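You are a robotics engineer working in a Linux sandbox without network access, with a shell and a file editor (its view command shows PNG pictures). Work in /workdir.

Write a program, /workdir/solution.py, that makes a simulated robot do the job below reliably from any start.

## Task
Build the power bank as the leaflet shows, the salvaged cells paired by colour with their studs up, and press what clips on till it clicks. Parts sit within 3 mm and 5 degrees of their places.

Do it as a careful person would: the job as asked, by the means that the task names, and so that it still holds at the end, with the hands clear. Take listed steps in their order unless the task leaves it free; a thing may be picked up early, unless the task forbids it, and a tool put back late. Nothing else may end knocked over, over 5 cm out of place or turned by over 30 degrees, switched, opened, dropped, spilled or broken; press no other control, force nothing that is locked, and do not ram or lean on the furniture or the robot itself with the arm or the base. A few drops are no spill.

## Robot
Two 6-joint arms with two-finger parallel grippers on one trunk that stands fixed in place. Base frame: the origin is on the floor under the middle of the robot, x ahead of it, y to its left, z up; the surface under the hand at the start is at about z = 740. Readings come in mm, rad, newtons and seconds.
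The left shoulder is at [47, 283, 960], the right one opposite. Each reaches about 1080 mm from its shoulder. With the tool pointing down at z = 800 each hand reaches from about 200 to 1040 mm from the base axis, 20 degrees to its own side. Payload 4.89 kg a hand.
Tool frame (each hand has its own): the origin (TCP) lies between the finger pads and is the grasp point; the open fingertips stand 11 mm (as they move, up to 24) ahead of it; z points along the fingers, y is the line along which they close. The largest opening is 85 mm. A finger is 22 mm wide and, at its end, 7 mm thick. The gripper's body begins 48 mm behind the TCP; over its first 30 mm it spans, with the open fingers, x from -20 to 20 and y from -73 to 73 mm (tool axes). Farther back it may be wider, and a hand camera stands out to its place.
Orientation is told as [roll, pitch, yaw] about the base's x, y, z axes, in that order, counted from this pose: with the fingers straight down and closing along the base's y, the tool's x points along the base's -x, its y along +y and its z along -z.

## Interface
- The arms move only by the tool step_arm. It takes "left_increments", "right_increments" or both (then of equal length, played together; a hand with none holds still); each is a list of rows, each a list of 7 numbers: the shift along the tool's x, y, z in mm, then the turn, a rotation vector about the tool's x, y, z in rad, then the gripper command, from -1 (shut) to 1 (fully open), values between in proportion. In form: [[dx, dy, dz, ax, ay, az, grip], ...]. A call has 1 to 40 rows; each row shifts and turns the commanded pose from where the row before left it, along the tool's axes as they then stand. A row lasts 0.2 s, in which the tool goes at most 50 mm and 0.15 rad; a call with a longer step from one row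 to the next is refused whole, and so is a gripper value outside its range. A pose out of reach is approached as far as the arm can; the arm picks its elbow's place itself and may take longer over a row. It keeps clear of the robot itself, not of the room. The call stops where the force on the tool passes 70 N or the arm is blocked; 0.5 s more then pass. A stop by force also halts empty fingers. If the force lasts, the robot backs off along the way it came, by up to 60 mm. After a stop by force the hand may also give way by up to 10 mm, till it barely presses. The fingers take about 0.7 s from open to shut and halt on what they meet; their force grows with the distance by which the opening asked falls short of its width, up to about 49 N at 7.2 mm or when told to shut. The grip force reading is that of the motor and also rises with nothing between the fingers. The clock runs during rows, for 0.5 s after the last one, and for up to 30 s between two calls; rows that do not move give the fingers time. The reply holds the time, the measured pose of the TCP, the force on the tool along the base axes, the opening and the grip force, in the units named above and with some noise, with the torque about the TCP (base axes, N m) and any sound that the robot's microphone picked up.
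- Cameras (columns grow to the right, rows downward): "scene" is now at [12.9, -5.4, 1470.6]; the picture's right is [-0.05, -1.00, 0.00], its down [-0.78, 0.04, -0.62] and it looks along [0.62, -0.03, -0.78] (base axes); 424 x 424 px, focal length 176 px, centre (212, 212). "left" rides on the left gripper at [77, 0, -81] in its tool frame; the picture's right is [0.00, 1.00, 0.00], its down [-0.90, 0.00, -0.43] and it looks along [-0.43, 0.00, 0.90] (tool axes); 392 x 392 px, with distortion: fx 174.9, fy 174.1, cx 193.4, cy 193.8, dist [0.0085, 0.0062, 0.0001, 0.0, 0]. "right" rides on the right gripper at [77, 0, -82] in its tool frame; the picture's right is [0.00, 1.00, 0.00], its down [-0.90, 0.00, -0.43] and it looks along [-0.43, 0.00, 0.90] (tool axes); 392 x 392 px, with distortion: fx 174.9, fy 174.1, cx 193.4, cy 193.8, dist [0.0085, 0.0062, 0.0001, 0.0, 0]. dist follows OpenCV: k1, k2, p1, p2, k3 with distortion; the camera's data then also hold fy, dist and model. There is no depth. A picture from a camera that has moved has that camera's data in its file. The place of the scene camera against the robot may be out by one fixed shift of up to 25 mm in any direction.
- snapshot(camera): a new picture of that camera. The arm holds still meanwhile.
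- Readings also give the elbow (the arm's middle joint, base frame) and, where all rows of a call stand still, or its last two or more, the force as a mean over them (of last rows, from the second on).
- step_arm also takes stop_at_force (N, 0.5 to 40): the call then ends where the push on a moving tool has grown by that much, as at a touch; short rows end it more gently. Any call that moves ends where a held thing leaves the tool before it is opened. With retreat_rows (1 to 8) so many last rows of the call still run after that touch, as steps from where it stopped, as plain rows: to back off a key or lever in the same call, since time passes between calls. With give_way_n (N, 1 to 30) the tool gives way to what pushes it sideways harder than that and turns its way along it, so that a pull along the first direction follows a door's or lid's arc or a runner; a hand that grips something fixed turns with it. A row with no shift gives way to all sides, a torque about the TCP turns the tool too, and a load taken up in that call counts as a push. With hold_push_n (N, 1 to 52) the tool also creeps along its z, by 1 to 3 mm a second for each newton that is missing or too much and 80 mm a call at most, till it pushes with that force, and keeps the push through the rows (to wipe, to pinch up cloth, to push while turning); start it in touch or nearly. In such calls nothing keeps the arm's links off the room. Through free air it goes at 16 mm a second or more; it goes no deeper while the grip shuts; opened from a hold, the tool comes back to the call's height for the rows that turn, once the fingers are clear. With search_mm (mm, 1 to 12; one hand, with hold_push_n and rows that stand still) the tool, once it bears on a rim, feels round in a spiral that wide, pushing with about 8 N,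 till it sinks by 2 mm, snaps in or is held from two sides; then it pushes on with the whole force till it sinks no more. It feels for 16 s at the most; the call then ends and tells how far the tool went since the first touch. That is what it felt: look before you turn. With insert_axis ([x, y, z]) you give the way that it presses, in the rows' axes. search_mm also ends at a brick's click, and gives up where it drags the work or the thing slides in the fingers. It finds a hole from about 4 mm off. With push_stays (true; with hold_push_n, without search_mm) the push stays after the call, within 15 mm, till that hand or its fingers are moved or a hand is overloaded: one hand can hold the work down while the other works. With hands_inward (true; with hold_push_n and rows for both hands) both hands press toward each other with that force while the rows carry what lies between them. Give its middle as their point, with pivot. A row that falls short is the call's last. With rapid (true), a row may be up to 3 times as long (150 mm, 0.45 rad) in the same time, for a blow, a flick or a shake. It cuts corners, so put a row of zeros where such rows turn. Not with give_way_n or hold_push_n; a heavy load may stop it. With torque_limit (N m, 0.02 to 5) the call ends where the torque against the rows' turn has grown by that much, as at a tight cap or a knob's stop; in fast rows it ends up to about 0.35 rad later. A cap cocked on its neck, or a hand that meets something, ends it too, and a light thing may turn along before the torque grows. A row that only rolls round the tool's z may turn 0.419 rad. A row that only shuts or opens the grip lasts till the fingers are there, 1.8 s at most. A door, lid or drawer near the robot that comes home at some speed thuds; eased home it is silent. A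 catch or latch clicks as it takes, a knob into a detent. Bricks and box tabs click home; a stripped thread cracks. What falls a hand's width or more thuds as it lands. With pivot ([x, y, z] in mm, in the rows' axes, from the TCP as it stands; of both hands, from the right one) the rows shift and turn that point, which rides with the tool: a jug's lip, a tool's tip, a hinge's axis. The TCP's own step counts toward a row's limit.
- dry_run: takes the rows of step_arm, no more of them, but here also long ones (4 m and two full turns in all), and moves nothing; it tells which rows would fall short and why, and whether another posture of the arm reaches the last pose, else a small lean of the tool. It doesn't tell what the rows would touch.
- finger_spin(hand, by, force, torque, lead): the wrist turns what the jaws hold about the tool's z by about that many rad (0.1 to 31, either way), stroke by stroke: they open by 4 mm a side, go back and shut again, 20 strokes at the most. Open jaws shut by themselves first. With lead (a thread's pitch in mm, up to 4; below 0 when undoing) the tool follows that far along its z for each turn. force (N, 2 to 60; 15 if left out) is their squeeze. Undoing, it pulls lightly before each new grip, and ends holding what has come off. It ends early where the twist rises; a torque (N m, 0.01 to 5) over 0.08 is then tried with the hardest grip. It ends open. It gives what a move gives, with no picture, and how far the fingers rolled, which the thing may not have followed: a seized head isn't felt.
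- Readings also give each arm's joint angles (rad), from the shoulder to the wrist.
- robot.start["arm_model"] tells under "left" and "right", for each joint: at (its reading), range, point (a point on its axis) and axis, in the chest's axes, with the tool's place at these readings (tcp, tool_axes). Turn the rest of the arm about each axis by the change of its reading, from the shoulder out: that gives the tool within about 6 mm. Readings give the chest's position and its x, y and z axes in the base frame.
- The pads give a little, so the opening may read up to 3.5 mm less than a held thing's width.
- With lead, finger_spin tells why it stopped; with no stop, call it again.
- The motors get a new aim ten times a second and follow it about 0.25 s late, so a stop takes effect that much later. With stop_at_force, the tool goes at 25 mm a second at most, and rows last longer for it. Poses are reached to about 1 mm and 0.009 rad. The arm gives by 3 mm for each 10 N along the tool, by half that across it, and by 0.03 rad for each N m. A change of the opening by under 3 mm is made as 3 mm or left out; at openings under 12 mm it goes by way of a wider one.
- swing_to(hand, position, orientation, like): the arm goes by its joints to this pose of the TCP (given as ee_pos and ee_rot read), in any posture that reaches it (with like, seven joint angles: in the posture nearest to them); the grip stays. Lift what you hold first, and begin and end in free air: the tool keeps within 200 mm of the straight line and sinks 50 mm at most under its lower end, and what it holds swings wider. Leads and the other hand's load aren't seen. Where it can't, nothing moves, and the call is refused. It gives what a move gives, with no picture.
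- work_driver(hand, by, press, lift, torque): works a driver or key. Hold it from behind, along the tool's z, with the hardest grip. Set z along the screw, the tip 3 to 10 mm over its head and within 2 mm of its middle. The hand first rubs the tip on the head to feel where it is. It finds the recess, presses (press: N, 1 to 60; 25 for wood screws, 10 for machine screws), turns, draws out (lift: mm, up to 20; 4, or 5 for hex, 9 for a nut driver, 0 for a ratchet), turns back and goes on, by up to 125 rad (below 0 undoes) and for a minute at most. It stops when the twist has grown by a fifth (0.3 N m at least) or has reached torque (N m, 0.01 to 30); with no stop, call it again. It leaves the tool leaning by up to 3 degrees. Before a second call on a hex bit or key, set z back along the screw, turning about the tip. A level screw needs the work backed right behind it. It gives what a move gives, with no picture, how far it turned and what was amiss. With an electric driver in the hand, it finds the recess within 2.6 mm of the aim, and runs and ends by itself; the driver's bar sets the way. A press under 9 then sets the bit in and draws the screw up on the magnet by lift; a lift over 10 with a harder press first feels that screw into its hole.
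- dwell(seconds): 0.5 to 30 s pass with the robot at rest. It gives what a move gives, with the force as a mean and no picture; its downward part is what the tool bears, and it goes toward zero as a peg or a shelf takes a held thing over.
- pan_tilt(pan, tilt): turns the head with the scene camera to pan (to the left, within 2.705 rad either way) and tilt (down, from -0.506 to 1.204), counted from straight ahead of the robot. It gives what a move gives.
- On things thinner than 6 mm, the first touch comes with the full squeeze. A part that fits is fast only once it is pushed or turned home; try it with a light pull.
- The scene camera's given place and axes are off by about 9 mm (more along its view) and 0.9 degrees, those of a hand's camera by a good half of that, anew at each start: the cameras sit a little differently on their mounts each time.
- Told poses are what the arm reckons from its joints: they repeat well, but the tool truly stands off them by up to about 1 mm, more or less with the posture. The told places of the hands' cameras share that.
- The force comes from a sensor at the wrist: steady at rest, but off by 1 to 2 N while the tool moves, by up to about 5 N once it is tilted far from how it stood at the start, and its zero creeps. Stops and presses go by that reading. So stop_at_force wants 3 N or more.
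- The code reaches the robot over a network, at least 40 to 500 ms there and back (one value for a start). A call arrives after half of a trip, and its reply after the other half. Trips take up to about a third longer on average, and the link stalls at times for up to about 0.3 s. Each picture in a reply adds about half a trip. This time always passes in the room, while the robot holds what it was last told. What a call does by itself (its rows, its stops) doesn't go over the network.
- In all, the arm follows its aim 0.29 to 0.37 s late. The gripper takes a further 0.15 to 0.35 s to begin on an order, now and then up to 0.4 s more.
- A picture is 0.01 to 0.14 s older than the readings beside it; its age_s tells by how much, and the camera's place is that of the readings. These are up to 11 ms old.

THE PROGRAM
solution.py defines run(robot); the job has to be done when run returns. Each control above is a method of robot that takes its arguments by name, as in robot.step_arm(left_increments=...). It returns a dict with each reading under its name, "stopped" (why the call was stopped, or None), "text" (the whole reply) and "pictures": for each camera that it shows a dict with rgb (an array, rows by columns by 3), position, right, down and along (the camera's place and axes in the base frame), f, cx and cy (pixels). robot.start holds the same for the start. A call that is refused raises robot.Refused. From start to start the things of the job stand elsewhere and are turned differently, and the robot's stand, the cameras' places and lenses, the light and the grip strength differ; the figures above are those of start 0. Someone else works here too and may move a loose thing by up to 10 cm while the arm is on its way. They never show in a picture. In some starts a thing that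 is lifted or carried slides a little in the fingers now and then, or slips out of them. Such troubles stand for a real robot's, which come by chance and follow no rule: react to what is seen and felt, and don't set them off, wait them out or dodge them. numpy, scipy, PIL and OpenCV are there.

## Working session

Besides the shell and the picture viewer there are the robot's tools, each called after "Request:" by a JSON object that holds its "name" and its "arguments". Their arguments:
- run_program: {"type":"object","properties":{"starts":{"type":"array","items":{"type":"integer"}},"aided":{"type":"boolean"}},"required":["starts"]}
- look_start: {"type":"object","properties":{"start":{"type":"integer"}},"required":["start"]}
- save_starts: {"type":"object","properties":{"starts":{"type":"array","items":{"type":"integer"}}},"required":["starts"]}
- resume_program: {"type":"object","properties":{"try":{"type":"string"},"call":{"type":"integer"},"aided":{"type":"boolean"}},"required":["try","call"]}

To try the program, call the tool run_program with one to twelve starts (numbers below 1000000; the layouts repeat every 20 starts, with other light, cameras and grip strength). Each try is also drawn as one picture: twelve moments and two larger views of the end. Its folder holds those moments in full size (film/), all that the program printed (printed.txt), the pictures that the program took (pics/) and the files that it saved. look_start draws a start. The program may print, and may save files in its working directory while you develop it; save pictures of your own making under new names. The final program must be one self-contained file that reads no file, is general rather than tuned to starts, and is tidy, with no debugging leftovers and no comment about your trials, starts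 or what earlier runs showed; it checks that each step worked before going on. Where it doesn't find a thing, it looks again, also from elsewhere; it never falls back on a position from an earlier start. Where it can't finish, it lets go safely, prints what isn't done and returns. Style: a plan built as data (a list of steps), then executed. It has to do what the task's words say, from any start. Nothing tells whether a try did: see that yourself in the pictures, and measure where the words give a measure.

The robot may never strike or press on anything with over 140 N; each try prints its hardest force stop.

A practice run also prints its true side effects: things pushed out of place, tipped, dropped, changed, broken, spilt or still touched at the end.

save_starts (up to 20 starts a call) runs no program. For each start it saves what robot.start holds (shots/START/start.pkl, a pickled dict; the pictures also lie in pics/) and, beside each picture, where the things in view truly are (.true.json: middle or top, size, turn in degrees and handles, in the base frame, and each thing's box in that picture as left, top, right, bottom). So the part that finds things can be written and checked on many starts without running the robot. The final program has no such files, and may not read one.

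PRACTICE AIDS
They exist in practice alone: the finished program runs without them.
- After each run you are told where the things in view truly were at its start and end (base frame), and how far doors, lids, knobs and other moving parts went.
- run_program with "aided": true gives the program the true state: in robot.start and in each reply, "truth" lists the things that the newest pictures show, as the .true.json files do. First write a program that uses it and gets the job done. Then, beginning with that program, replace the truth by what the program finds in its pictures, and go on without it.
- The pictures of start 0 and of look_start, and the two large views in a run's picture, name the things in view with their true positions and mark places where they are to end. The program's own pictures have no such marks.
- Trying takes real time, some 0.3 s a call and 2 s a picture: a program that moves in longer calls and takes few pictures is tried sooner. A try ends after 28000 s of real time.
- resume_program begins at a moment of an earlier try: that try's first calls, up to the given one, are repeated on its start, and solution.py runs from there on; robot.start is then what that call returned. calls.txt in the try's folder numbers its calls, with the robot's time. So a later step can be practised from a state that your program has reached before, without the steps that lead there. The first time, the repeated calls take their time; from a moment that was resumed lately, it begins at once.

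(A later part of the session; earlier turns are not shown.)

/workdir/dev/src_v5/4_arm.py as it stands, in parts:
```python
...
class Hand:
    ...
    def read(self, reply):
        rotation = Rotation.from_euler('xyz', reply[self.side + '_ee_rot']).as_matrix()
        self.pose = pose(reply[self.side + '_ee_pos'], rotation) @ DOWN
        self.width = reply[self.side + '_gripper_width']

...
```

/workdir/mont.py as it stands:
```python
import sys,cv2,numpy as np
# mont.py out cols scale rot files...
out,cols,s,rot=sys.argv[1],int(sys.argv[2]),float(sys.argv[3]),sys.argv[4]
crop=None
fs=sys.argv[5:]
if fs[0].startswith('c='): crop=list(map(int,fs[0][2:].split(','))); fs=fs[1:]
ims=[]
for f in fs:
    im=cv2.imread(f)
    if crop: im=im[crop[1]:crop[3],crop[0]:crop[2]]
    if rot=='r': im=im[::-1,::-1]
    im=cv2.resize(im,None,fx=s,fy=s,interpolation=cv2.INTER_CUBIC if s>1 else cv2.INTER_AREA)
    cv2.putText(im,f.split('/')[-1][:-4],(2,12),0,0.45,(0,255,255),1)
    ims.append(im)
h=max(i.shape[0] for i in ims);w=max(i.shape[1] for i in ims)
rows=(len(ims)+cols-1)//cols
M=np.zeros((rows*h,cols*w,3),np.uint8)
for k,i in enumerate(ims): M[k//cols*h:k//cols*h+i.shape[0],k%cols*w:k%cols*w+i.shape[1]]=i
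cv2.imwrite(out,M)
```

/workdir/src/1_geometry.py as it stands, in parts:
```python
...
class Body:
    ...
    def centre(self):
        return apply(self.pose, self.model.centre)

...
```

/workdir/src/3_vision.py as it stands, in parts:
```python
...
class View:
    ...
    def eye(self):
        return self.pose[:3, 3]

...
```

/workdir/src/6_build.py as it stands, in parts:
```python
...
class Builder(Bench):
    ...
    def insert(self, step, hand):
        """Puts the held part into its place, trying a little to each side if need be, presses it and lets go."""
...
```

View /tmp/end030.png

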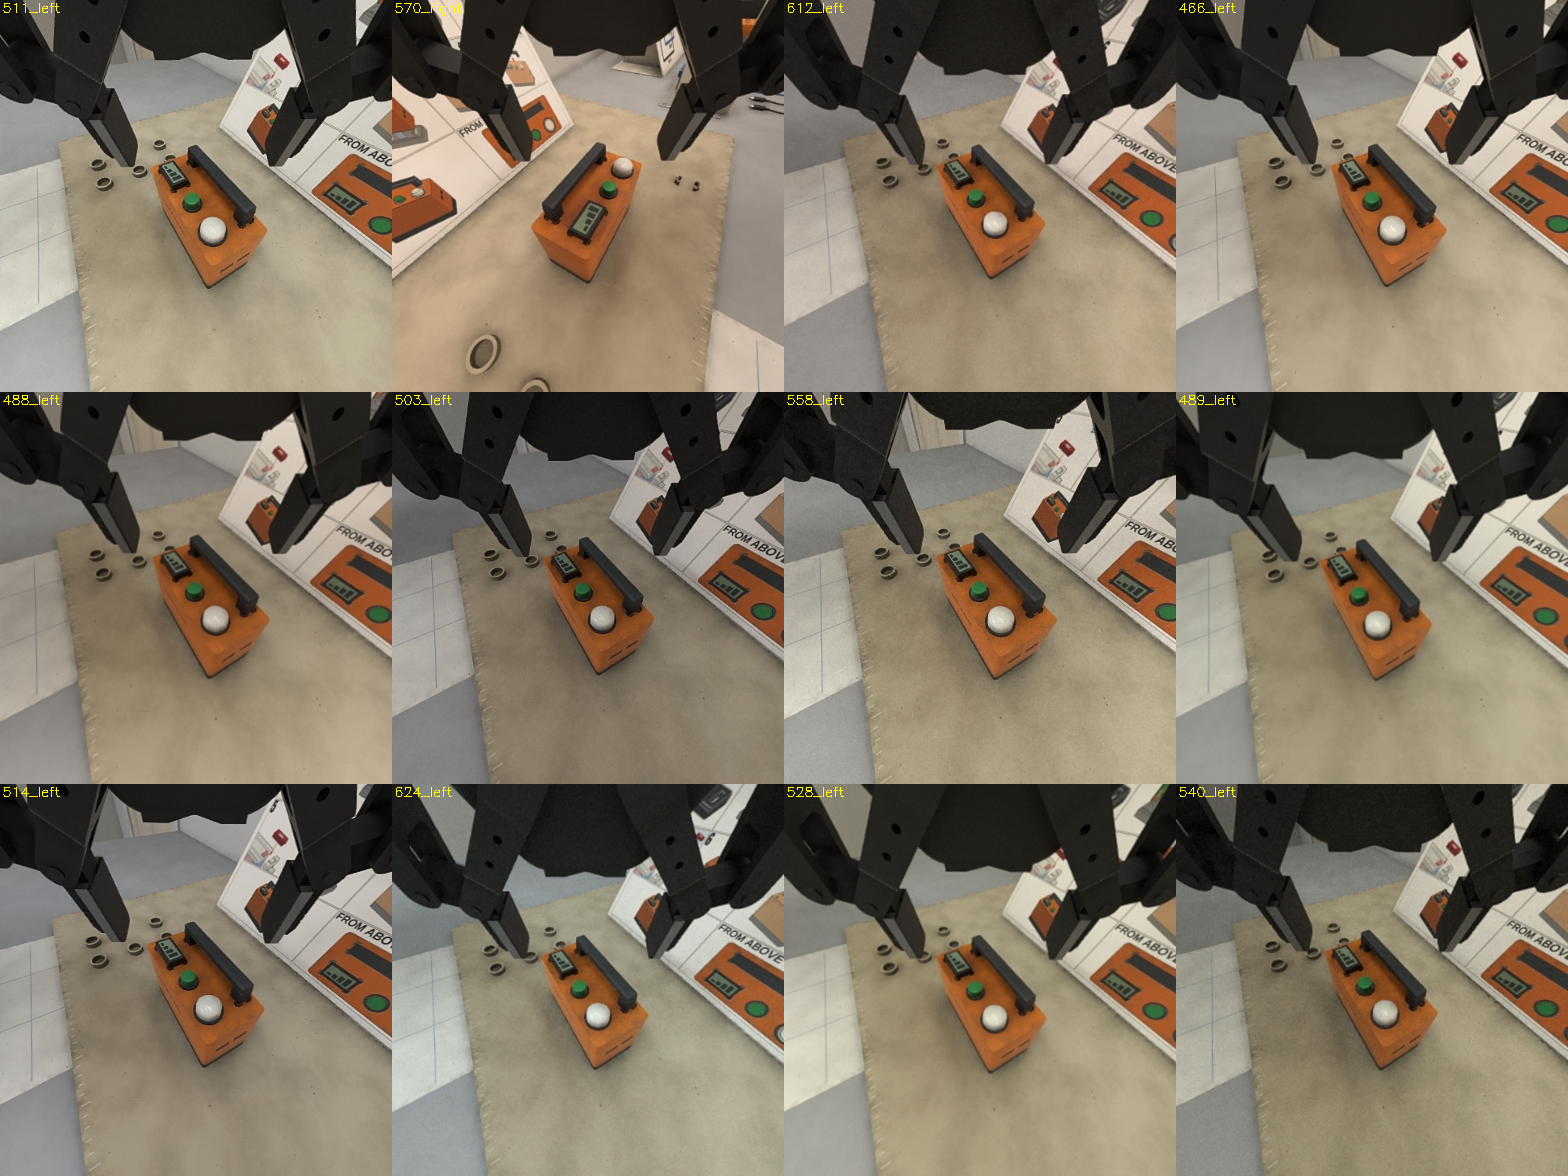

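```bash
cd /workdir; cat runs/030_start209/pics/570_right.json; echo; cat > dev/inner.py <<'E'
import sys,glob,json,cv2,numpy as np
def load(f):
    j=json.load(open(f[:-4]+'.json')); return j
def proj(j,p):
    d=np.array(p,float)-np.array(j['position'])
    z=d@np.array(j['along']); 
    return np.array([j['cx']+j['f']*(d@np.array(j['right']))/z, j['cy']+j['f']*(d@np.array(j['down']))/z]),z
def crops(run):
    out=[]
    for f in sorted(glob.glob(run+'/pics/*.png')):
        if 'scene' in f: continue
        j=load(f); c=np.array([600,0,795.])
        uv,z=proj(j,c)
        if z<60 or z>260 or np.abs(uv-196).max()>95: continue
        im=cv2.imread(f); r=95*j['f']/z
        M=np.array([[-130/r,0,130+uv[0]*130/r],[0,-130/r,130+uv[1]*130/r]])
        out.append((f,cv2.warpAffine(im,M,(260,260),flags=cv2.INTER_CUBIC)))
    return out
if __name__=='__main__':
    cs=crops(sys.argv[1]); n=len(cs); cols=10; s=0.55
    ims=[]
    for f,im in cs:
        im=cv2.resize(im,None,fx=s,fy=s,interpolation=cv2.INTER_AREA); cv2.putText(im,f.split('/')[-1][:-4],(2,12),0,0.4,(0,255,255),1); ims.append(im)
    while len(ims)%cols: ims.append(ims[0]*0)
    cv2.imwrite('/tmp/inner.png',np.vstack([np.hstack(ims[i:i+cols]) for i in range(0,len(ims),cols)]))
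E
python3 dev/inner.py runs/030_start209
```

```text
{"position": [549.1, 94.1, 967.3], "right": [0.867, 0.4982, 0.0065], "down": [0.3923, -0.6909, 0.6073], "along": [0.3071, -0.524, -0.7944], "f": 174.9, "cx": 193.4, "cy": 193.8, "fy": 174.1, "dist": [0.0085, 0.0062, 0.0001, 0.0, 0], "model": "radial", "age_s": 0.036}
```

View /tmp/inner.png

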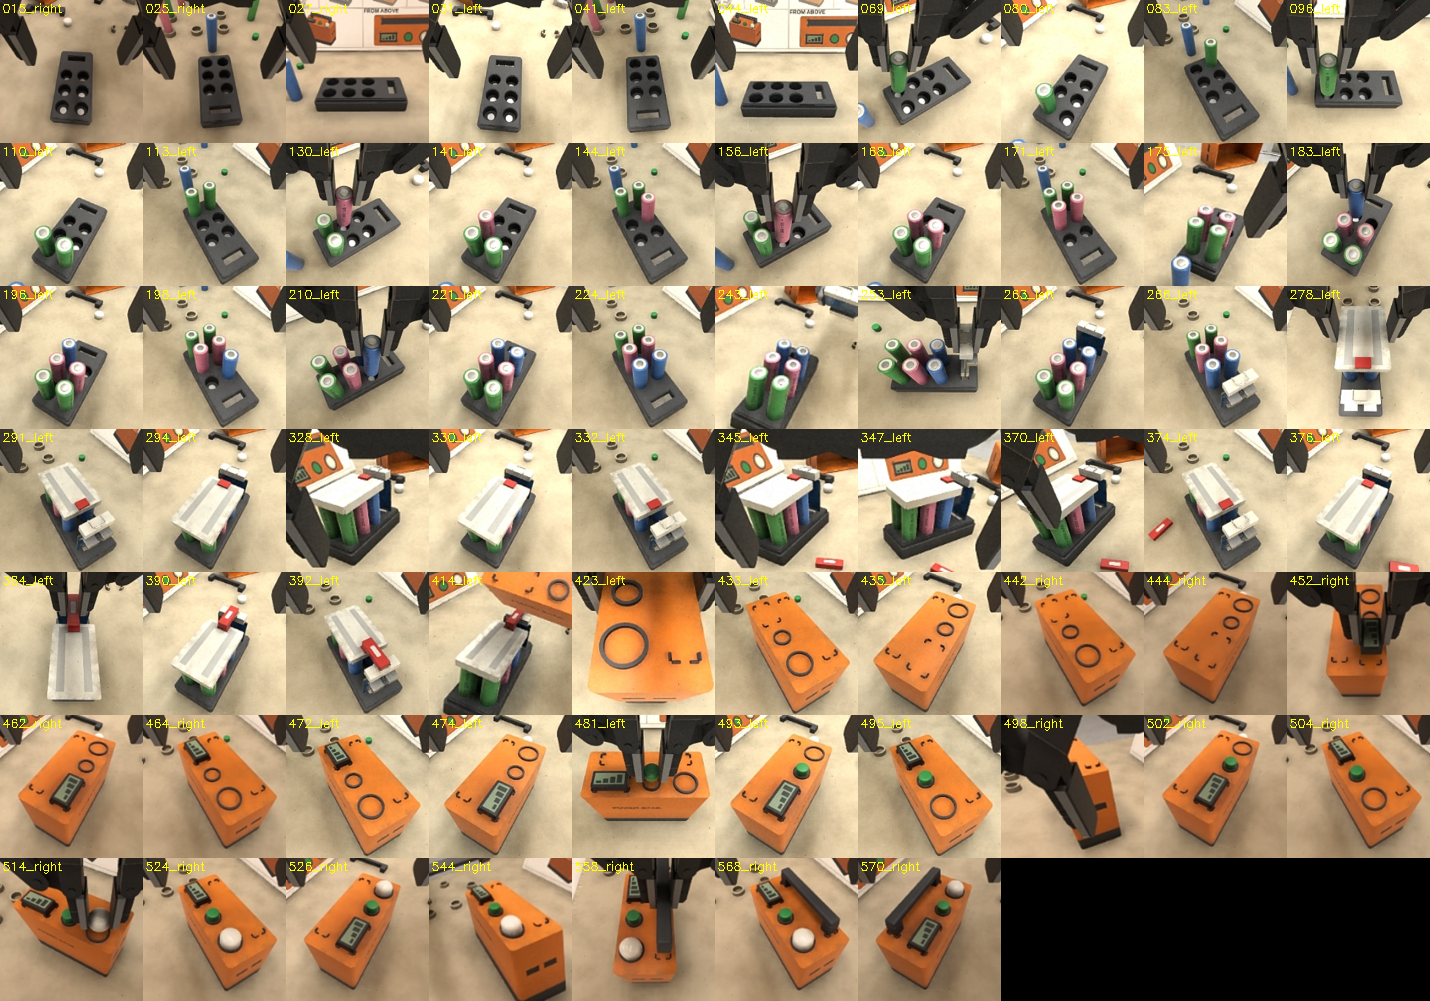

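```bash
cd /workdir; cat > dev/inner2.py <<'E'
import sys,glob,json,cv2,numpy as np
sys.path.insert(0,'dev')
from inner import *
rows=[]
for s in [107,209,311,412,514,615,717,818,910,1001,1116,1213]:
    run=f'runs/030_start{s}'
    cs=[]
    for f,im in crops(run):
        j=load(f)
        c=np.array([600,0,795.]); uv,z=proj(j,c)
        if abs(j['along'][2]+0.79)>0.05 or np.abs(uv-196).max()>40: continue
        h=cv2.cvtColor(im[80:180,80:180],cv2.COLOR_BGR2HSV).astype(float)
        orange=((h[...,0]>5)&(h[...,0]<18)&(h[...,1]>140)).mean()
        red=(((h[...,0]<6)|(h[...,0]>174))&(h[...,1]>150)&(h[...,2]>90)).mean()
        white=((h[...,1]<45)&(h[...,2]>150)).mean()
        hh=cv2.cvtColor(im[40:220,40:220],cv2.COLOR_BGR2HSV).astype(float)
        blue=((hh[...,0]>100)&(hh[...,0]<115)&(hh[...,1]>90)&(hh[...,2]>110)).mean()
        cs.append((f,im,orange,red,white,blue))
    k=next(i for i,c in enumerate(cs) if c[2]>0.4)
    fuse=cs[k-1]
    b=max(range(k),key=lambda i:cs[i][5]+1e-4*i)
    pair=[]
    for c in (cs[b],fuse):
        im=c[1].copy(); cv2.putText(im,f"{s} "+c[0].split('/')[-1][:-4],(2,14),0,0.5,(0,0,0),3);cv2.putText(im,f"{s} "+c[0].split('/')[-1][:-4],(2,14),0,0.5,(0,255,255),1); pair.append(im)
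    rows.append(np.hstack(pair))
cv2.imwrite('/tmp/inner2.png',np.vstack([np.hstack(rows[i:i+3]) for i in range(0,12,3)]))
E
python3 dev/inner2.py
```

```text
Traceback (most recent call last):
  File "/workdir/dev/inner2.py", line 19, in <module>
    k=next(i for i,c in enumerate(cs) if c[2]>0.4)
StopIteration
```

View /tmp/inner2.png

```text
The path /tmp/inner2.png does not exist. Please provide a valid path.
```

```bash
cd /workdir; sed -i 's/abs(j\[.along.\]\[2\]+0.79)>0.05 or np.abs(uv-196).max()>40/abs(j["along"][2]+0.79)>0.12 or np.abs(uv-196).max()>60/; s/c\[2\]>0.4/c[2]>0.3/; s/(h\[...,0\]<18)&(h\[...,1\]>140)/(h[...,0]<20)\&(h[...,1]>125)/' dev/inner2.py; python3 dev/inner2.py
```

```text
Traceback (most recent call last):
  File "/workdir/dev/inner2.py", line 19, in <module>
    k=next(i for i,c in enumerate(cs) if c[2]>0.3)
StopIteration
```

View /tmp/inner2.png

```text
The path /tmp/inner2.png does not exist. Please provide a valid path.
```

```bash
cd /workdir; python3 - <<'E'
import re
s=open('dev/inner.py').read()
s=s.replace("def crops(run):\n    out=[]","""def centre(run):
    fs=[f for f in sorted(glob.glob(run+'/pics/*.png')) if 'scene' not in f][-2:]
    A=np.zeros((3,3));b=np.zeros(3)
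    for f in fs:
        j=load(f);d=np.array(j['along']);P=np.eye(3)-np.outer(d,d);A+=P;b+=P@np.array(j['position'])
    c=np.linalg.solve(A,b); c[2]=795; return c
def crops(run):
    out=[]; c=centre(run)""").replace("j=load(f); c=np.array([600,0,795.])","j=load(f)")
open('dev/inner.py','w').write(s)
s=open('dev/inner2.py').read().replace("c=np.array([600,0,795.])","c=centre(run)")
open('dev/inner2.py','w').write(s)
E
python3 dev/inner2.py
```

```text
(no output)
```

View /tmp/inner2.png

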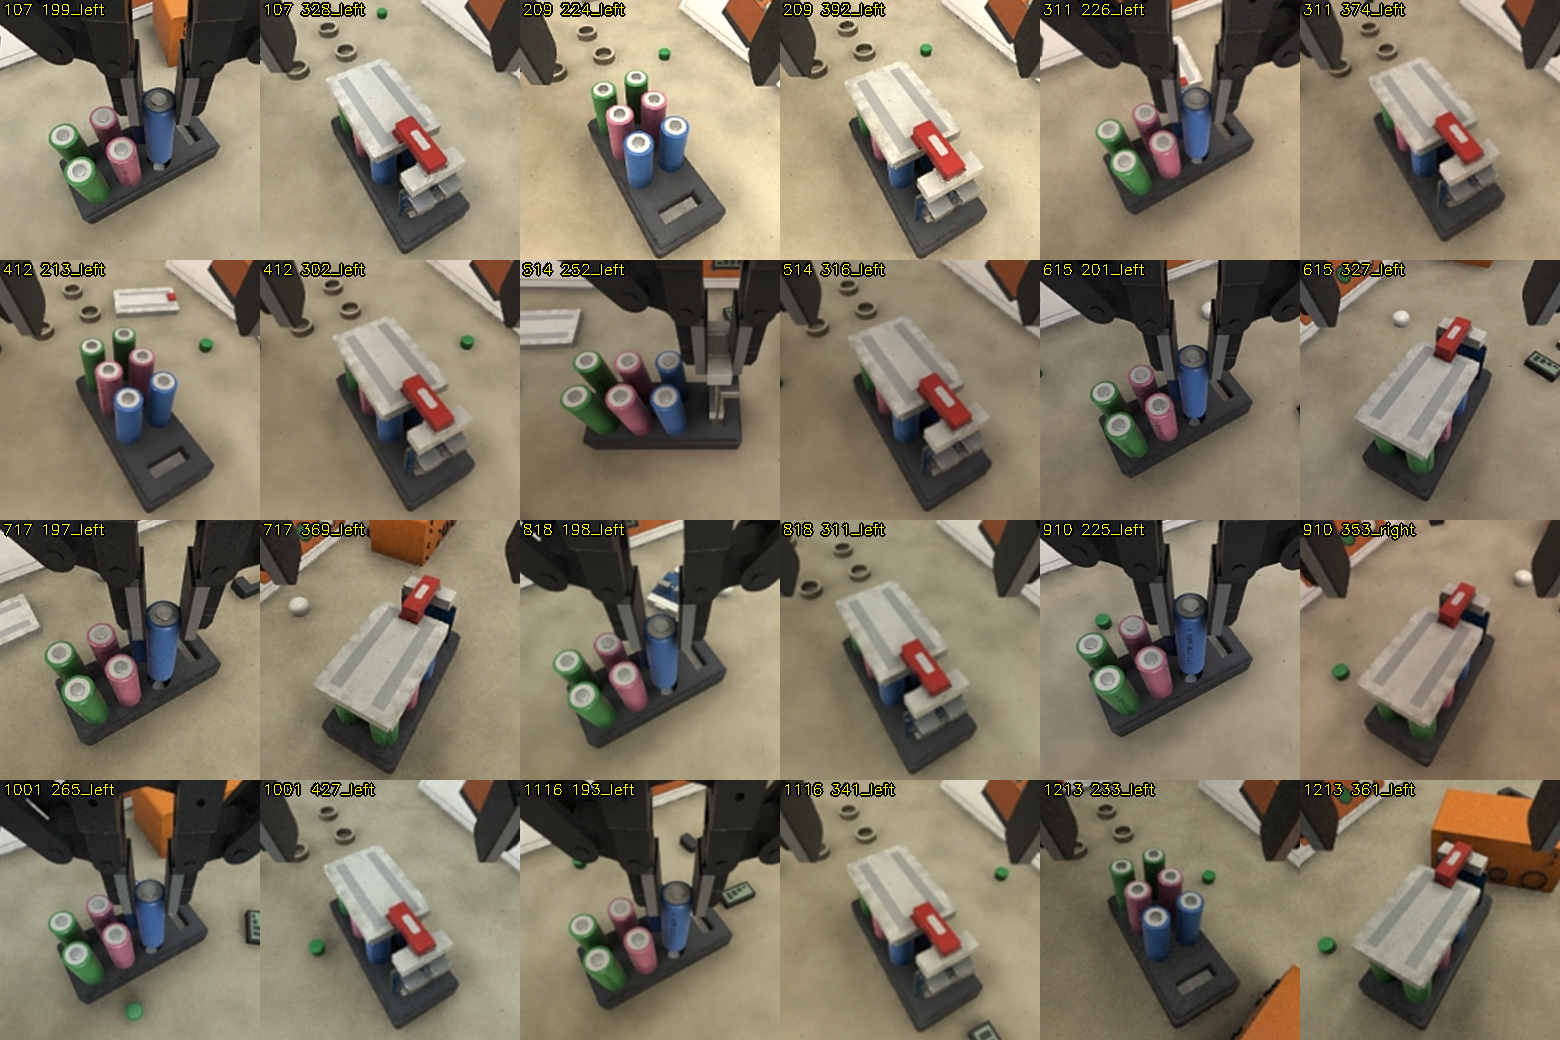

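```bash
cd /workdir; cat > dev/inner3.py <<'E'
import sys,glob,json,cv2,numpy as np
sys.path.insert(0,'dev')
from inner import *
after={107:199,209:210,311:226,412:200,514:215,615:201,717:197,818:198,910:225,1001:265,1116:193,1213:220}
ims=[]
for s,a in after.items():
    run=f'runs/030_start{s}'
    cs=[(f,im) for f,im in crops(run) if int(f.split('/')[-1][:3])>a and abs(load(f)['along'][2]+0.79)<0.05]
    f,im=cs[0]
    im=cv2.resize(im[35:215,40:220],None,fx=2,fy=2,interpolation=cv2.INTER_CUBIC)
    cv2.putText(im,f"{s} "+f.split('/')[-1][:-4],(2,14),0,0.5,(0,0,0),3);cv2.putText(im,f"{s} "+f.split('/')[-1][:-4],(2,14),0,0.5,(0,255,255),1)
    ims.append(im)
cv2.imwrite('/tmp/inner3.png',np.vstack([np.hstack(ims[i:i+4]) for i in range(0,12,4)]))
E
python3 dev/inner3.py; ls runs/030_start717/pics/*.png | sed 's/.*\///; s/.png//' | tr '\n' ' ' | cut -c900-2000; echo; sed -n 1451,1576p solution.py
```

```text
t 385_left 396_left 405_left 408_left 411_right 413_right 415_right 417_right 422_right 426_right 437_right 439_right 442_left 444_left 446_left 448_left 453_left 457_left 466_left 468_left 470_left 472_left 476_left 480_left 490_left 492_left 495_right 497_right 500_right 502_right 505_left 507_left 509_left 511_left 514_right 516_right 518_right 520_right 522_right 524_right 529_right 534_left 536_left 545_left 556_left 558_left 

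    def close_on(self, hand, part, grasp):
        """Shuts the fingers on the part and checks its width."""
        part.grasp = grasp
        held = between_pads(part, hand.pose)
        hand.grip(grasp.width - SQUEEZE)
        width = hand.width
        if not hand.opening + 1.4 < width < grasp.width + 2.5:
            hand.grip(min(WIDEST, max(width, grasp.width) + 10))
            hand.move(hand.pose @ shift(z=-50), step=15)
            raise Trouble(f'the fingers did not close on the {part.kind.name}')
        hand.held = Part(part.kind, held, grasp)

    def let_go(self, hand, spare, back):
        """Opens the fingers and draws them straight back."""
        hand.held = None
        hand.grip(min(WIDEST, hand.width + spare))
        hand.move(hand.pose @ shift(z=-back), step=15)

    def pick(self, part, views, hand, grasp, opening):
        self.park(self.other(hand))
        T, ground = part.body.pose @ grasp.pose, self.ground_of(part.body)
        above = T @ shift(z=-max(30, tip(opening) + 15 - apply(inv(grasp.pose), part.kind.model.corners)[:, 2].min()))
        self.travel(hand, above, opening)
        hand.settle(above)
        struck = hand.feel(T, 6)
        view, others = self.snapshot(hand), self.things(part)
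        seen = rate(fit_edges(part.body, [view], others, (3, 3, .3, .02, .02, 3)), [view], ground, others)
        gone = seen.absent or apart(part.kind, seen.body, part.body)[0] > 3
        if struck or gone and not part.missed:
            part.missed = True
            hand.move(above, step=15)
            raise Trouble(f'the {part.kind.name} is not between the fingers')
        if not gone:
            part.body = fit_edges(part.body, views + [view], others, ground.freedom(part.body))
        self.close_on(hand, part, grasp)
        self.loose.remove(part)
        hand.move(shift(z=30) @ hand.pose, step=8)

    def set_down(self, hand, rotation=None):
        """Leaves the held part on a free spot at any heading: in this orientation, or with the fingers down."""
        part = hand.held
        rotation = levelled(part.body.moved(DOWN)) if rotation is None else rotation
        T = next(self.layings(hand, part.body, part.grasp.width, rotation), None)
        if T is None:
            raise Trouble(f'there is no room to lay the {part.kind.name} down')
        self.travel(hand, shift(z=30) @ T)
        hand.feel(shift(z=-1) @ T, 4, step=3)
        left, radius = part.body.moved(T), part.kind.model.radius
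        self.loose.append(Part(part.kind, self.ground.lay(left.model, levelled(left), left.centre),
                               doubt=12 + radius * (lean(left) > 5)))
        self.let_go(hand, 10, radius + 30)

    def shift_aside(self, part, views, may_clear=True):
        """Moves a part that leans or is hemmed in to a free spot; or else a neighbour that is in the way."""
        holds = improvised(part, (0, 15, -15, 30, -30))
        for pick in self.picks(part, holds, 45)[:1]:
            rotation = levelled(part.body)
            self.pick(part, views, *pick)
            return self.set_down(pick[0], rotation)
        for other in sorted(self.loose, key=lambda p: p.body.gap(part.body, 99))[:4] if may_clear else []:
            if other is not part and self.picks(part, holds, 45, self.things(part, other)):
                views = self.examine(other)
                return self.shift_aside(other, views, False) if views else None
        raise Trouble(f'the fingers cannot get at the {part.kind.name}')

    def pass_on(self, step, giver):
        """Passes the held part to the other hand."""
        taker, held = self.other(giver), giver.held
        ways = self.passes(step, giver, held.body.pose, held.grasp.width)
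        if not ways:
            raise Trouble(f'the {step.name} cannot be passed on as it is held')
        T, grasp = ways[0]
        self.travel(giver, T)
        part = Part(held.kind, held.body.moved(giver.pose))
        stances = [part.body.pose @ grasp.pose @ shift(z=-75) @ turn(Z, roll) for roll in (-70, -40, 0, 40, 70)]
        stances = [stance for stance in stances if self.is_free(taker, stance, 10)]
        if not stances:
            raise Trouble(f'the {step.name} cannot be seen as it is held')
        views = [self.look(taker, stance) for stance in stances[:1] + stances[-1:]]
        axes = giver.pose[:3, :3]
        fits = [fit_edges(part.body, views, [], (4, 3, 4, 1.5, 6, 1.5), axes, (6, 4, 3, 2, 1.5, 1.5))]
        fits += [fit_edges(part.body.moved(pose(slide * axes[:, 2])), views, [], (4, 3, 4, 3, 6, 3), axes,
                           (10, 8, 6, 5, 4, 3, 2, 1.5, 1.5)) for slide in (5, 10)]
        match = max((rate(body, views, self.ground, []) for body in fits),
                    key=lambda m: m.quality + .12 * (m.body is fits[0]))
        part.body = match.body
        if not match.sure and match.outline < .7 or seems_reversed(part.kind, match, views, self.ground, [], 1.03):
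            raise Trouble(f'the {step.name} is not held as it should be')
        taking = part.body.pose @ grasp.pose
        self.travel(taker, taking @ shift(z=-50), min(WIDEST, grasp.width + 14))
        taker.settle(taking @ shift(z=-50))
        if taker.feel(taking, 6):
            taker.move(taking @ shift(z=-60), step=15)
            raise Trouble(f'the fingers struck the {step.name}')
        self.close_on(taker, part, grasp)
        self.let_go(giver, 12, 60)
        self.park(giver)

    def fetch(self, step):
        """Gets the part into a hand, held from above, unless it has come to lie in its place. Gives the hand."""
        for _ in range(6):
            part, views = self.find(step.kind)
            seat = self.seat_of(step)
            if np.linalg.norm((part.body.centre - seat.centre) / (1.5, 1.5, 4)) < 1 \
                    and apart(step.kind, part.body, seat)[1] < 4 and step not in self.stuck:
                self.loose.remove(part)
                return self.nearest(seat.centre)[0]
            self.heard['click'] = 0
            picks = self.picks(part, [g for g in part.kind.grasps if lean(part.body) < 3 or not g.from_above], 16)
            hand, grasp, opening = next((pick for pick in picks if self.leads_home(step, *pick[:2])), [None] * 3)
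            if not hand:
                self.shift_aside(part, views)
                continue
            fitter = hand if grasp.from_above else self.other(hand)
            if self.seen_by is not fitter:
                self.locate_work(fitter)
            self.pick(part, views, hand, grasp, opening)
            if fitter is not hand:
                self.pass_on(step, hand)
            if not fitter.held.grasp.interim:
                return fitter
            self.set_down(fitter)
        raise Trouble(f'the {step.name} does not lie so that it can be taken')

    # ---- fitting
```

View /tmp/inner3.png

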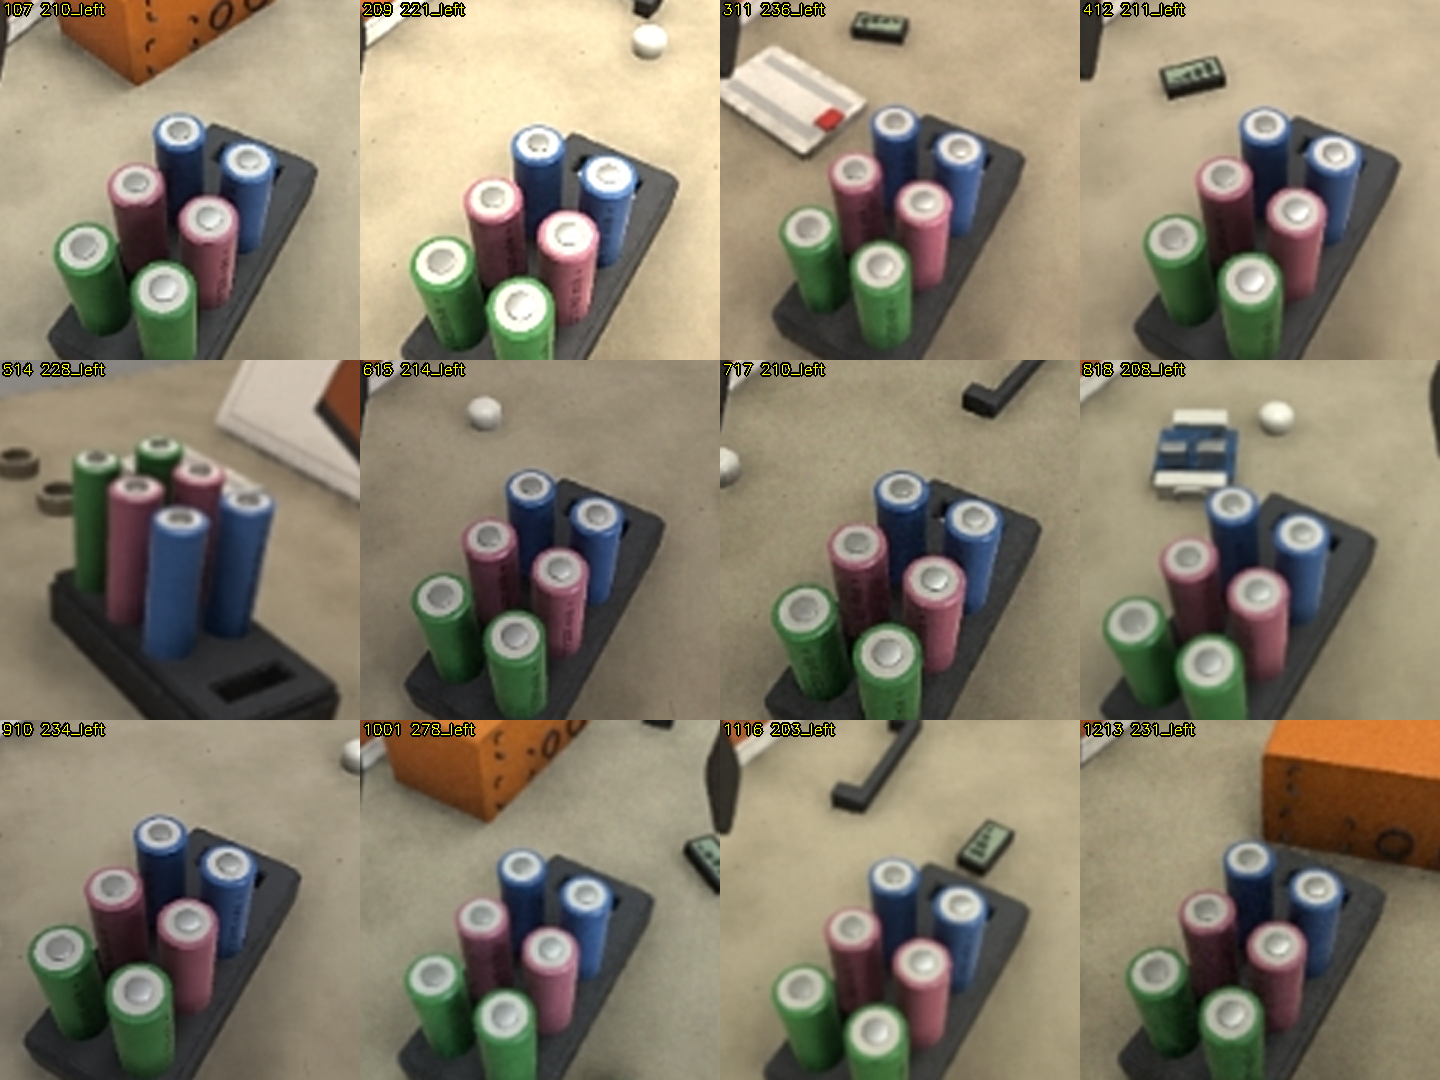

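```bash
cd /workdir; sel(){ for f in runs/030_start$1/pics/*.png; do n=$(basename $f | cut -c1-3); n=$((10#$n)); if [ $n -ge $2 ] && [ $n -le $3 ]; then echo $f; fi; done; }; python3 mont.py /tmp/a.png 7 0.55 r $(sel 209 295 372) ; python3 mont.py /tmp/b.png 7 0.55 r $(sel 1116 207 275); python3 mont.py /tmp/c.png 7 0.55 r $(sel 717 340 440) $(sel 1001 428 500)
```

```text
(no output)
```

View /tmp/a.png

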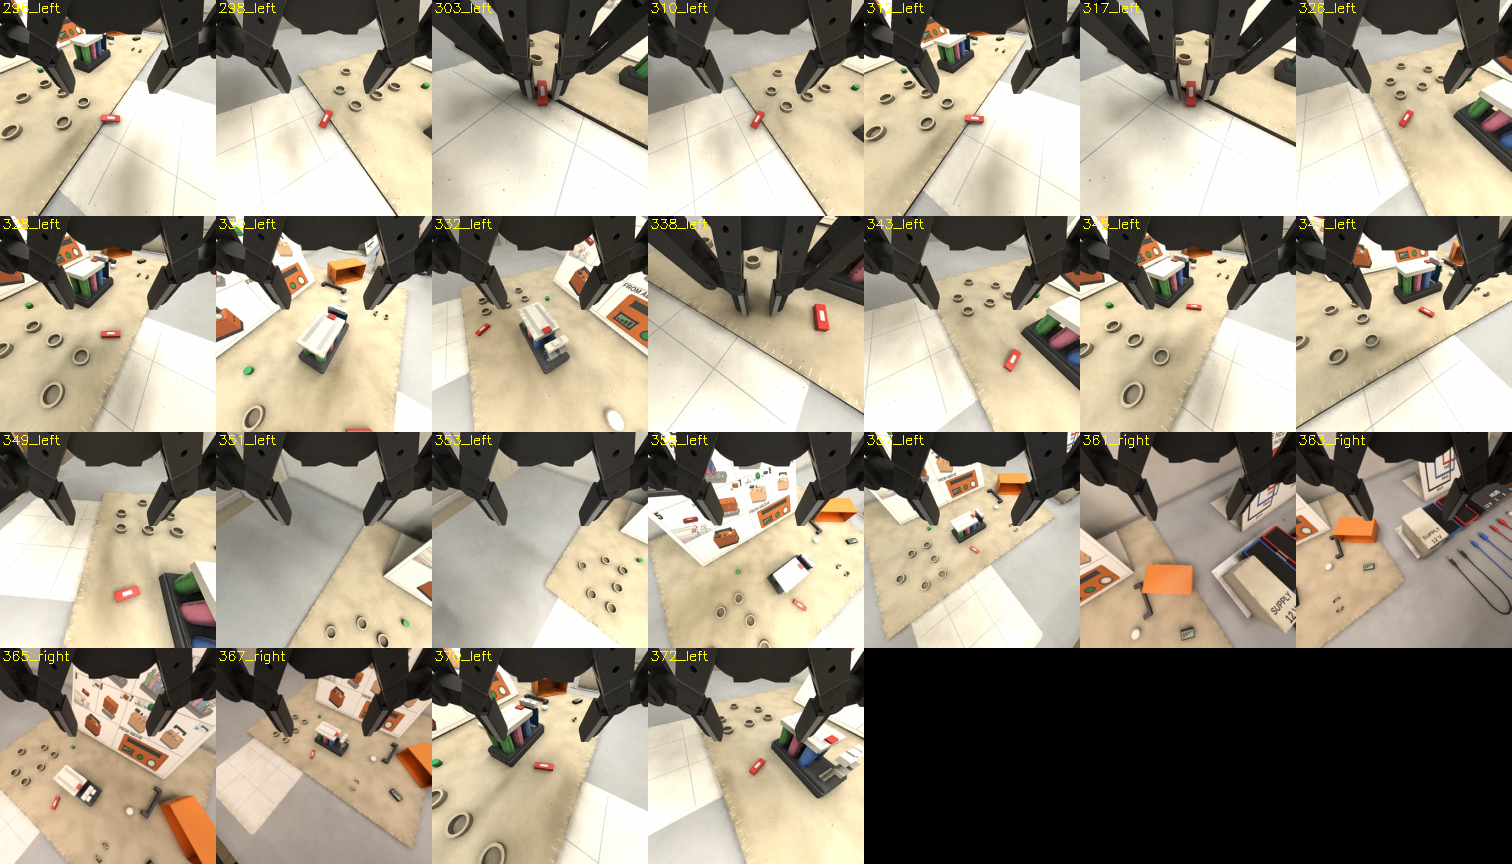

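View /tmp/b.png

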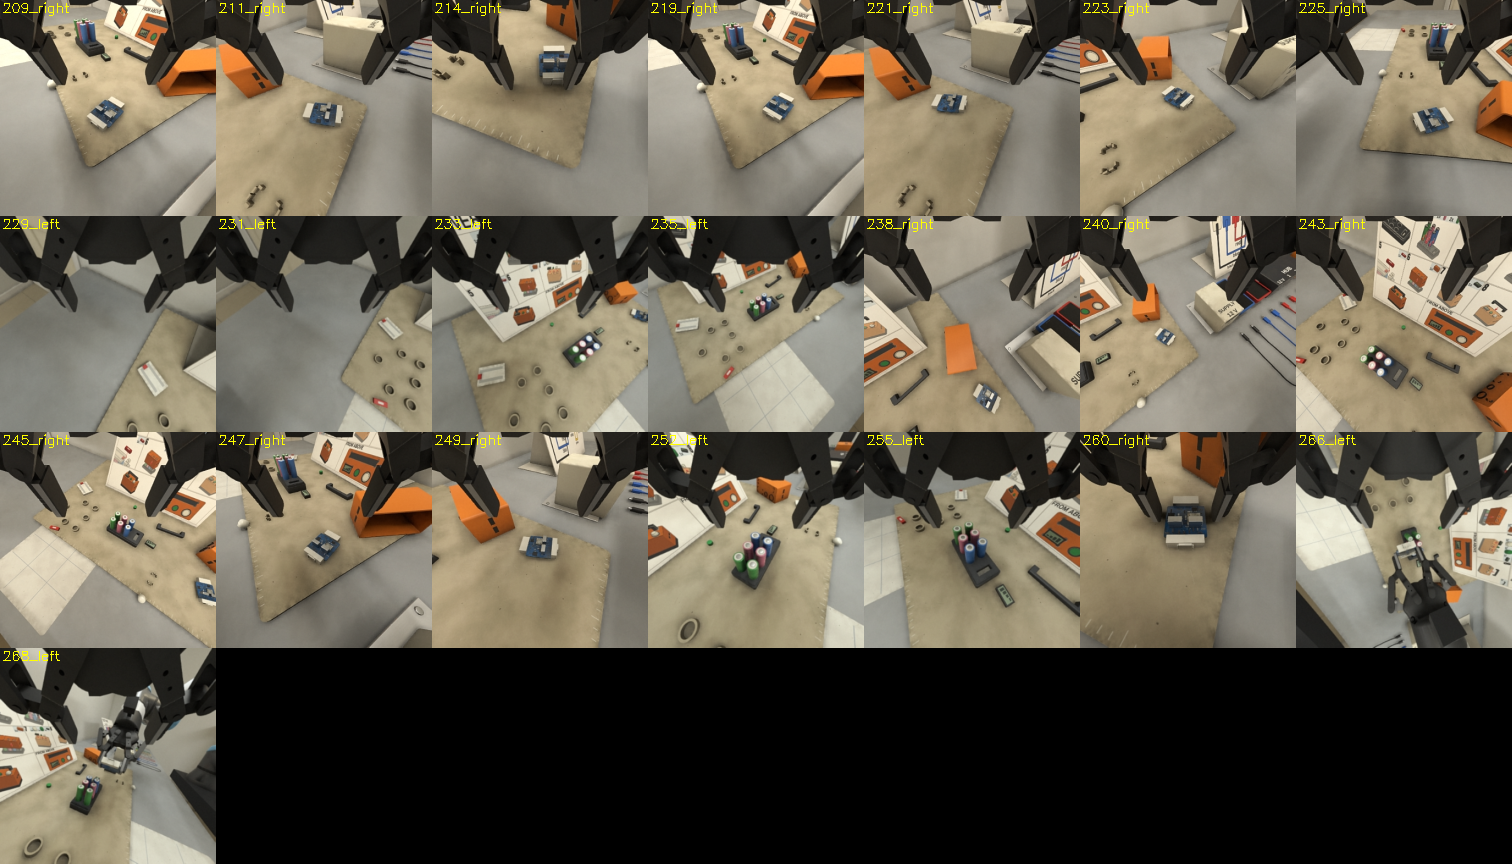

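View /tmp/c.png

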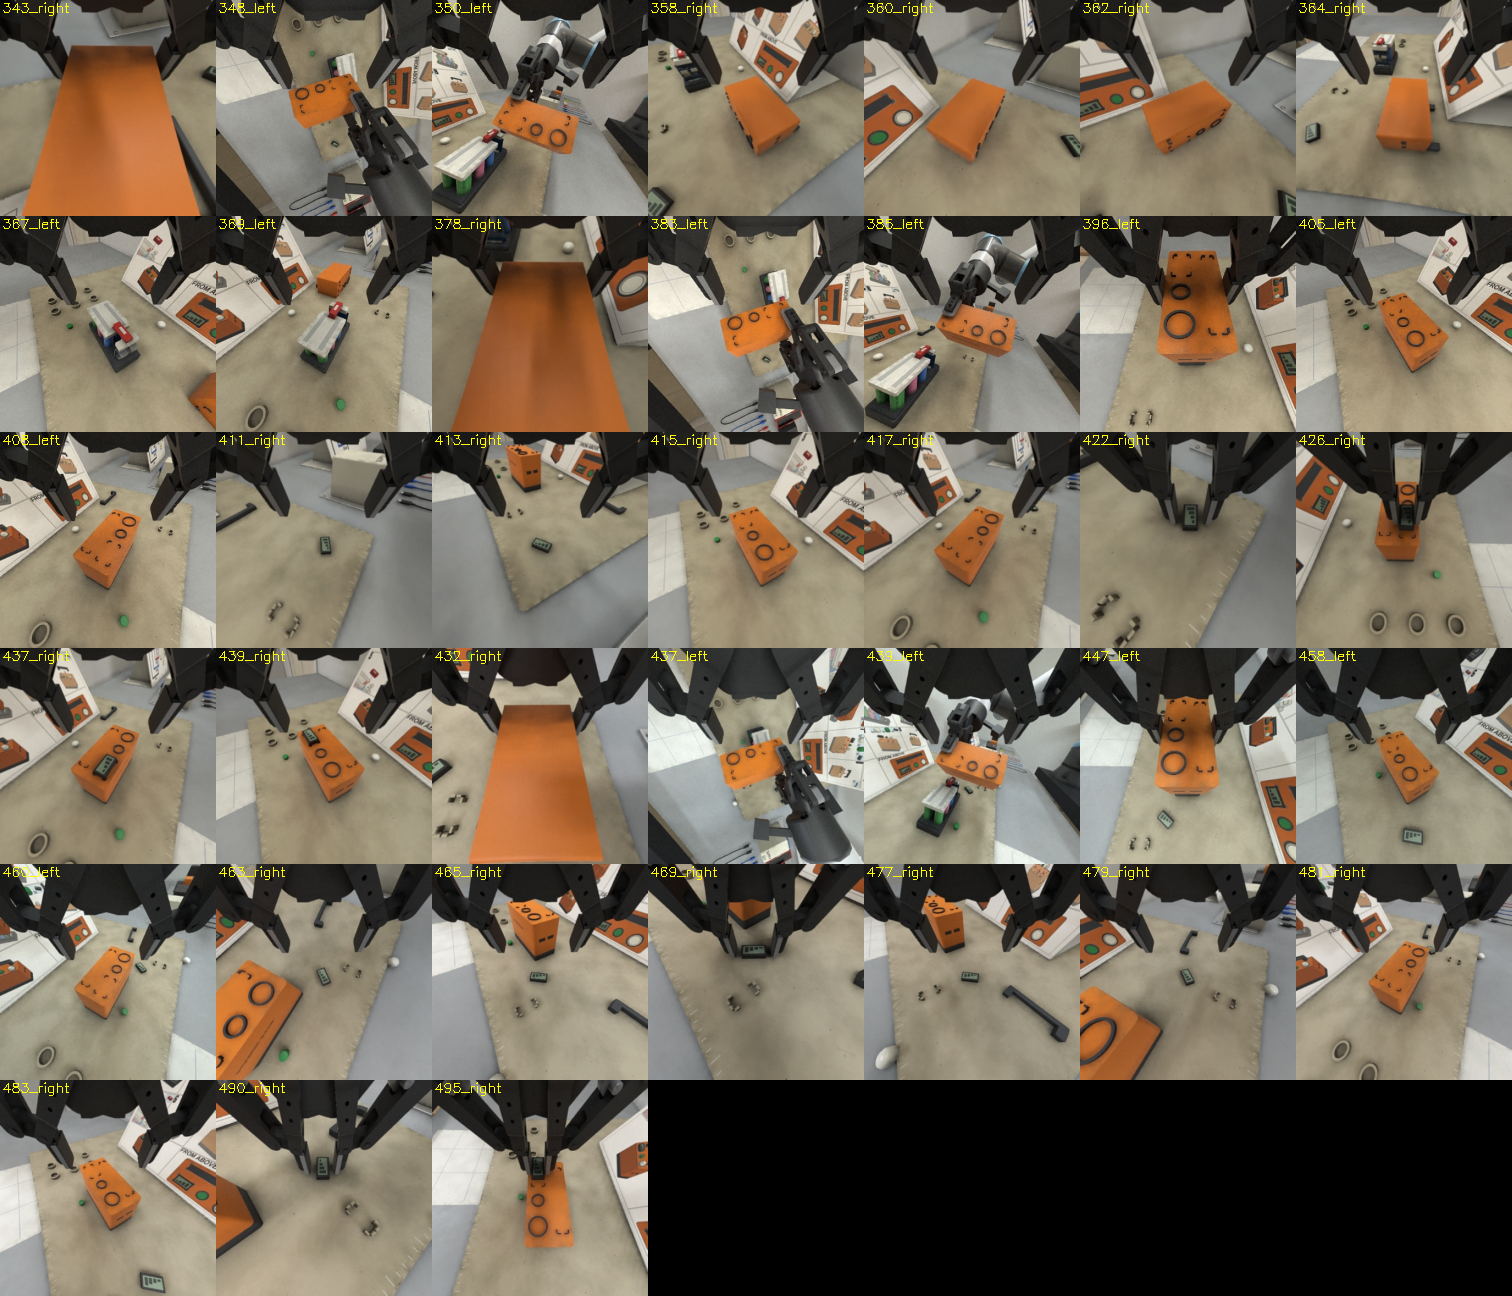

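```bash
cd /workdir; sel(){ for f in runs/030_start$1/pics/*.png; do n=$(basename $f | cut -c1-3); n=$((10#$n)); if [ $n -ge $2 ] && [ $n -le $3 ]; then echo $f; fi; done; }; python3 mont.py /tmp/a.png 4 1.0 r $(sel 717 333 369) ; python3 mont.py /tmp/c.png 5 0.75 r $(sel 1001 392 427); sed -n 1431,1450p solution.py; sed -n 1698,1744p solution.py
```

```text
    def free_spots(self, near, radius):
        """Points on the work board with room around them, the roomiest and nearest first."""
        spots = grid(np.arange(-130, 160, 20), np.arange(-320, 321, 20), [0]) + self.ground.origin
        spots = spots[self.ground.beyond(spots) < -radius - 5]
        room = np.min([np.linalg.norm((spots - spots.clip(*body.bounds))[:, :2], axis=1) - radius
                       + 40 * (body.top < MAT_Z + 15) for body in self.things()], axis=0)
        return spots[np.argsort(np.linalg.norm((spots - near)[:, :2], axis=1) / 10 - np.minimum(room, 70))[:40]]

    def layings(self, hand, held, width, rotation):
        """The tool's poses that leave the held body on a free spot in this orientation, at any heading."""
        obstacles, spots = self.things(), self.free_spots(hand.pose[:3, 3], held.model.radius)
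        for spot, yaw in product(spots, (0, 45, -45, 90, -90, 135, -135, 180)):
            lying = self.ground.lay(held.model, turn(Z, yaw) @ rotation, spot)
            T = lying.pose @ inv(held.pose)
            T = shift(z=max(0., MAT_Z + .7 - Body(gripper(round(width)), T).bottom)) @ T
            if self.clearance(hand, T, width + 10, obstacles) > 5 and self.room([lying], obstacles, 9) > 8:
                yield T

    # ---- handling

    def fit(self, step):
        """Carries out one step of the plan."""
        hand = self.fetch(step)
        inserted = bool(hand.held)
        if inserted:
            self.insert(step, hand)
        push = not inserted or step.slides > 0 or step.clicks and not self.clicked
        self.finish(step, hand, push, step.clicks)
        self.secure(hand)

    # ---- the whole job

    def free_hands(self):
        """Draws the hands up and lays down what they still hold."""
        for hand in self.hands:
            if hand.held and not hand.holds:
                fallen, seat = hand.bodies()[1], self.seat_of(self.to_do[0])
                lying = self.ground.lay(fallen.model, levelled(fallen), fallen.centre)
                if fallen.model is seat.model and np.linalg.norm((fallen.centre - seat.centre)[:2]) < 40:
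                    lying = seat
                self.loose.append(Part(hand.held.kind, lying, doubt=30))
                hand.held = None
            if hand.pose[2, 3] < 900:
                hand.move(shift(z=50) @ hand.pose, step=15)
        for hand in self.hands:
            if hand.held:
                self.park(self.other(hand))
                self.set_down(hand)

    def build(self):
        """Takes the steps in their order. One that goes wrong is begun anew, from what is then to be seen."""
        self.survey(self.find_base())
        failures, troubled = Counter(), False
        while self.to_do and failures[self.to_do[0]] < ATTEMPTS:
            step = self.to_do[0]
            try:
                if troubled:
                    self.seen_by = None
                    self.free_hands()
                self.fit(step)
                troubled = False
            except Trouble as trouble:
                print(f'{step.name}: {trouble}')
                failures[step] += 1
                troubled = True
```

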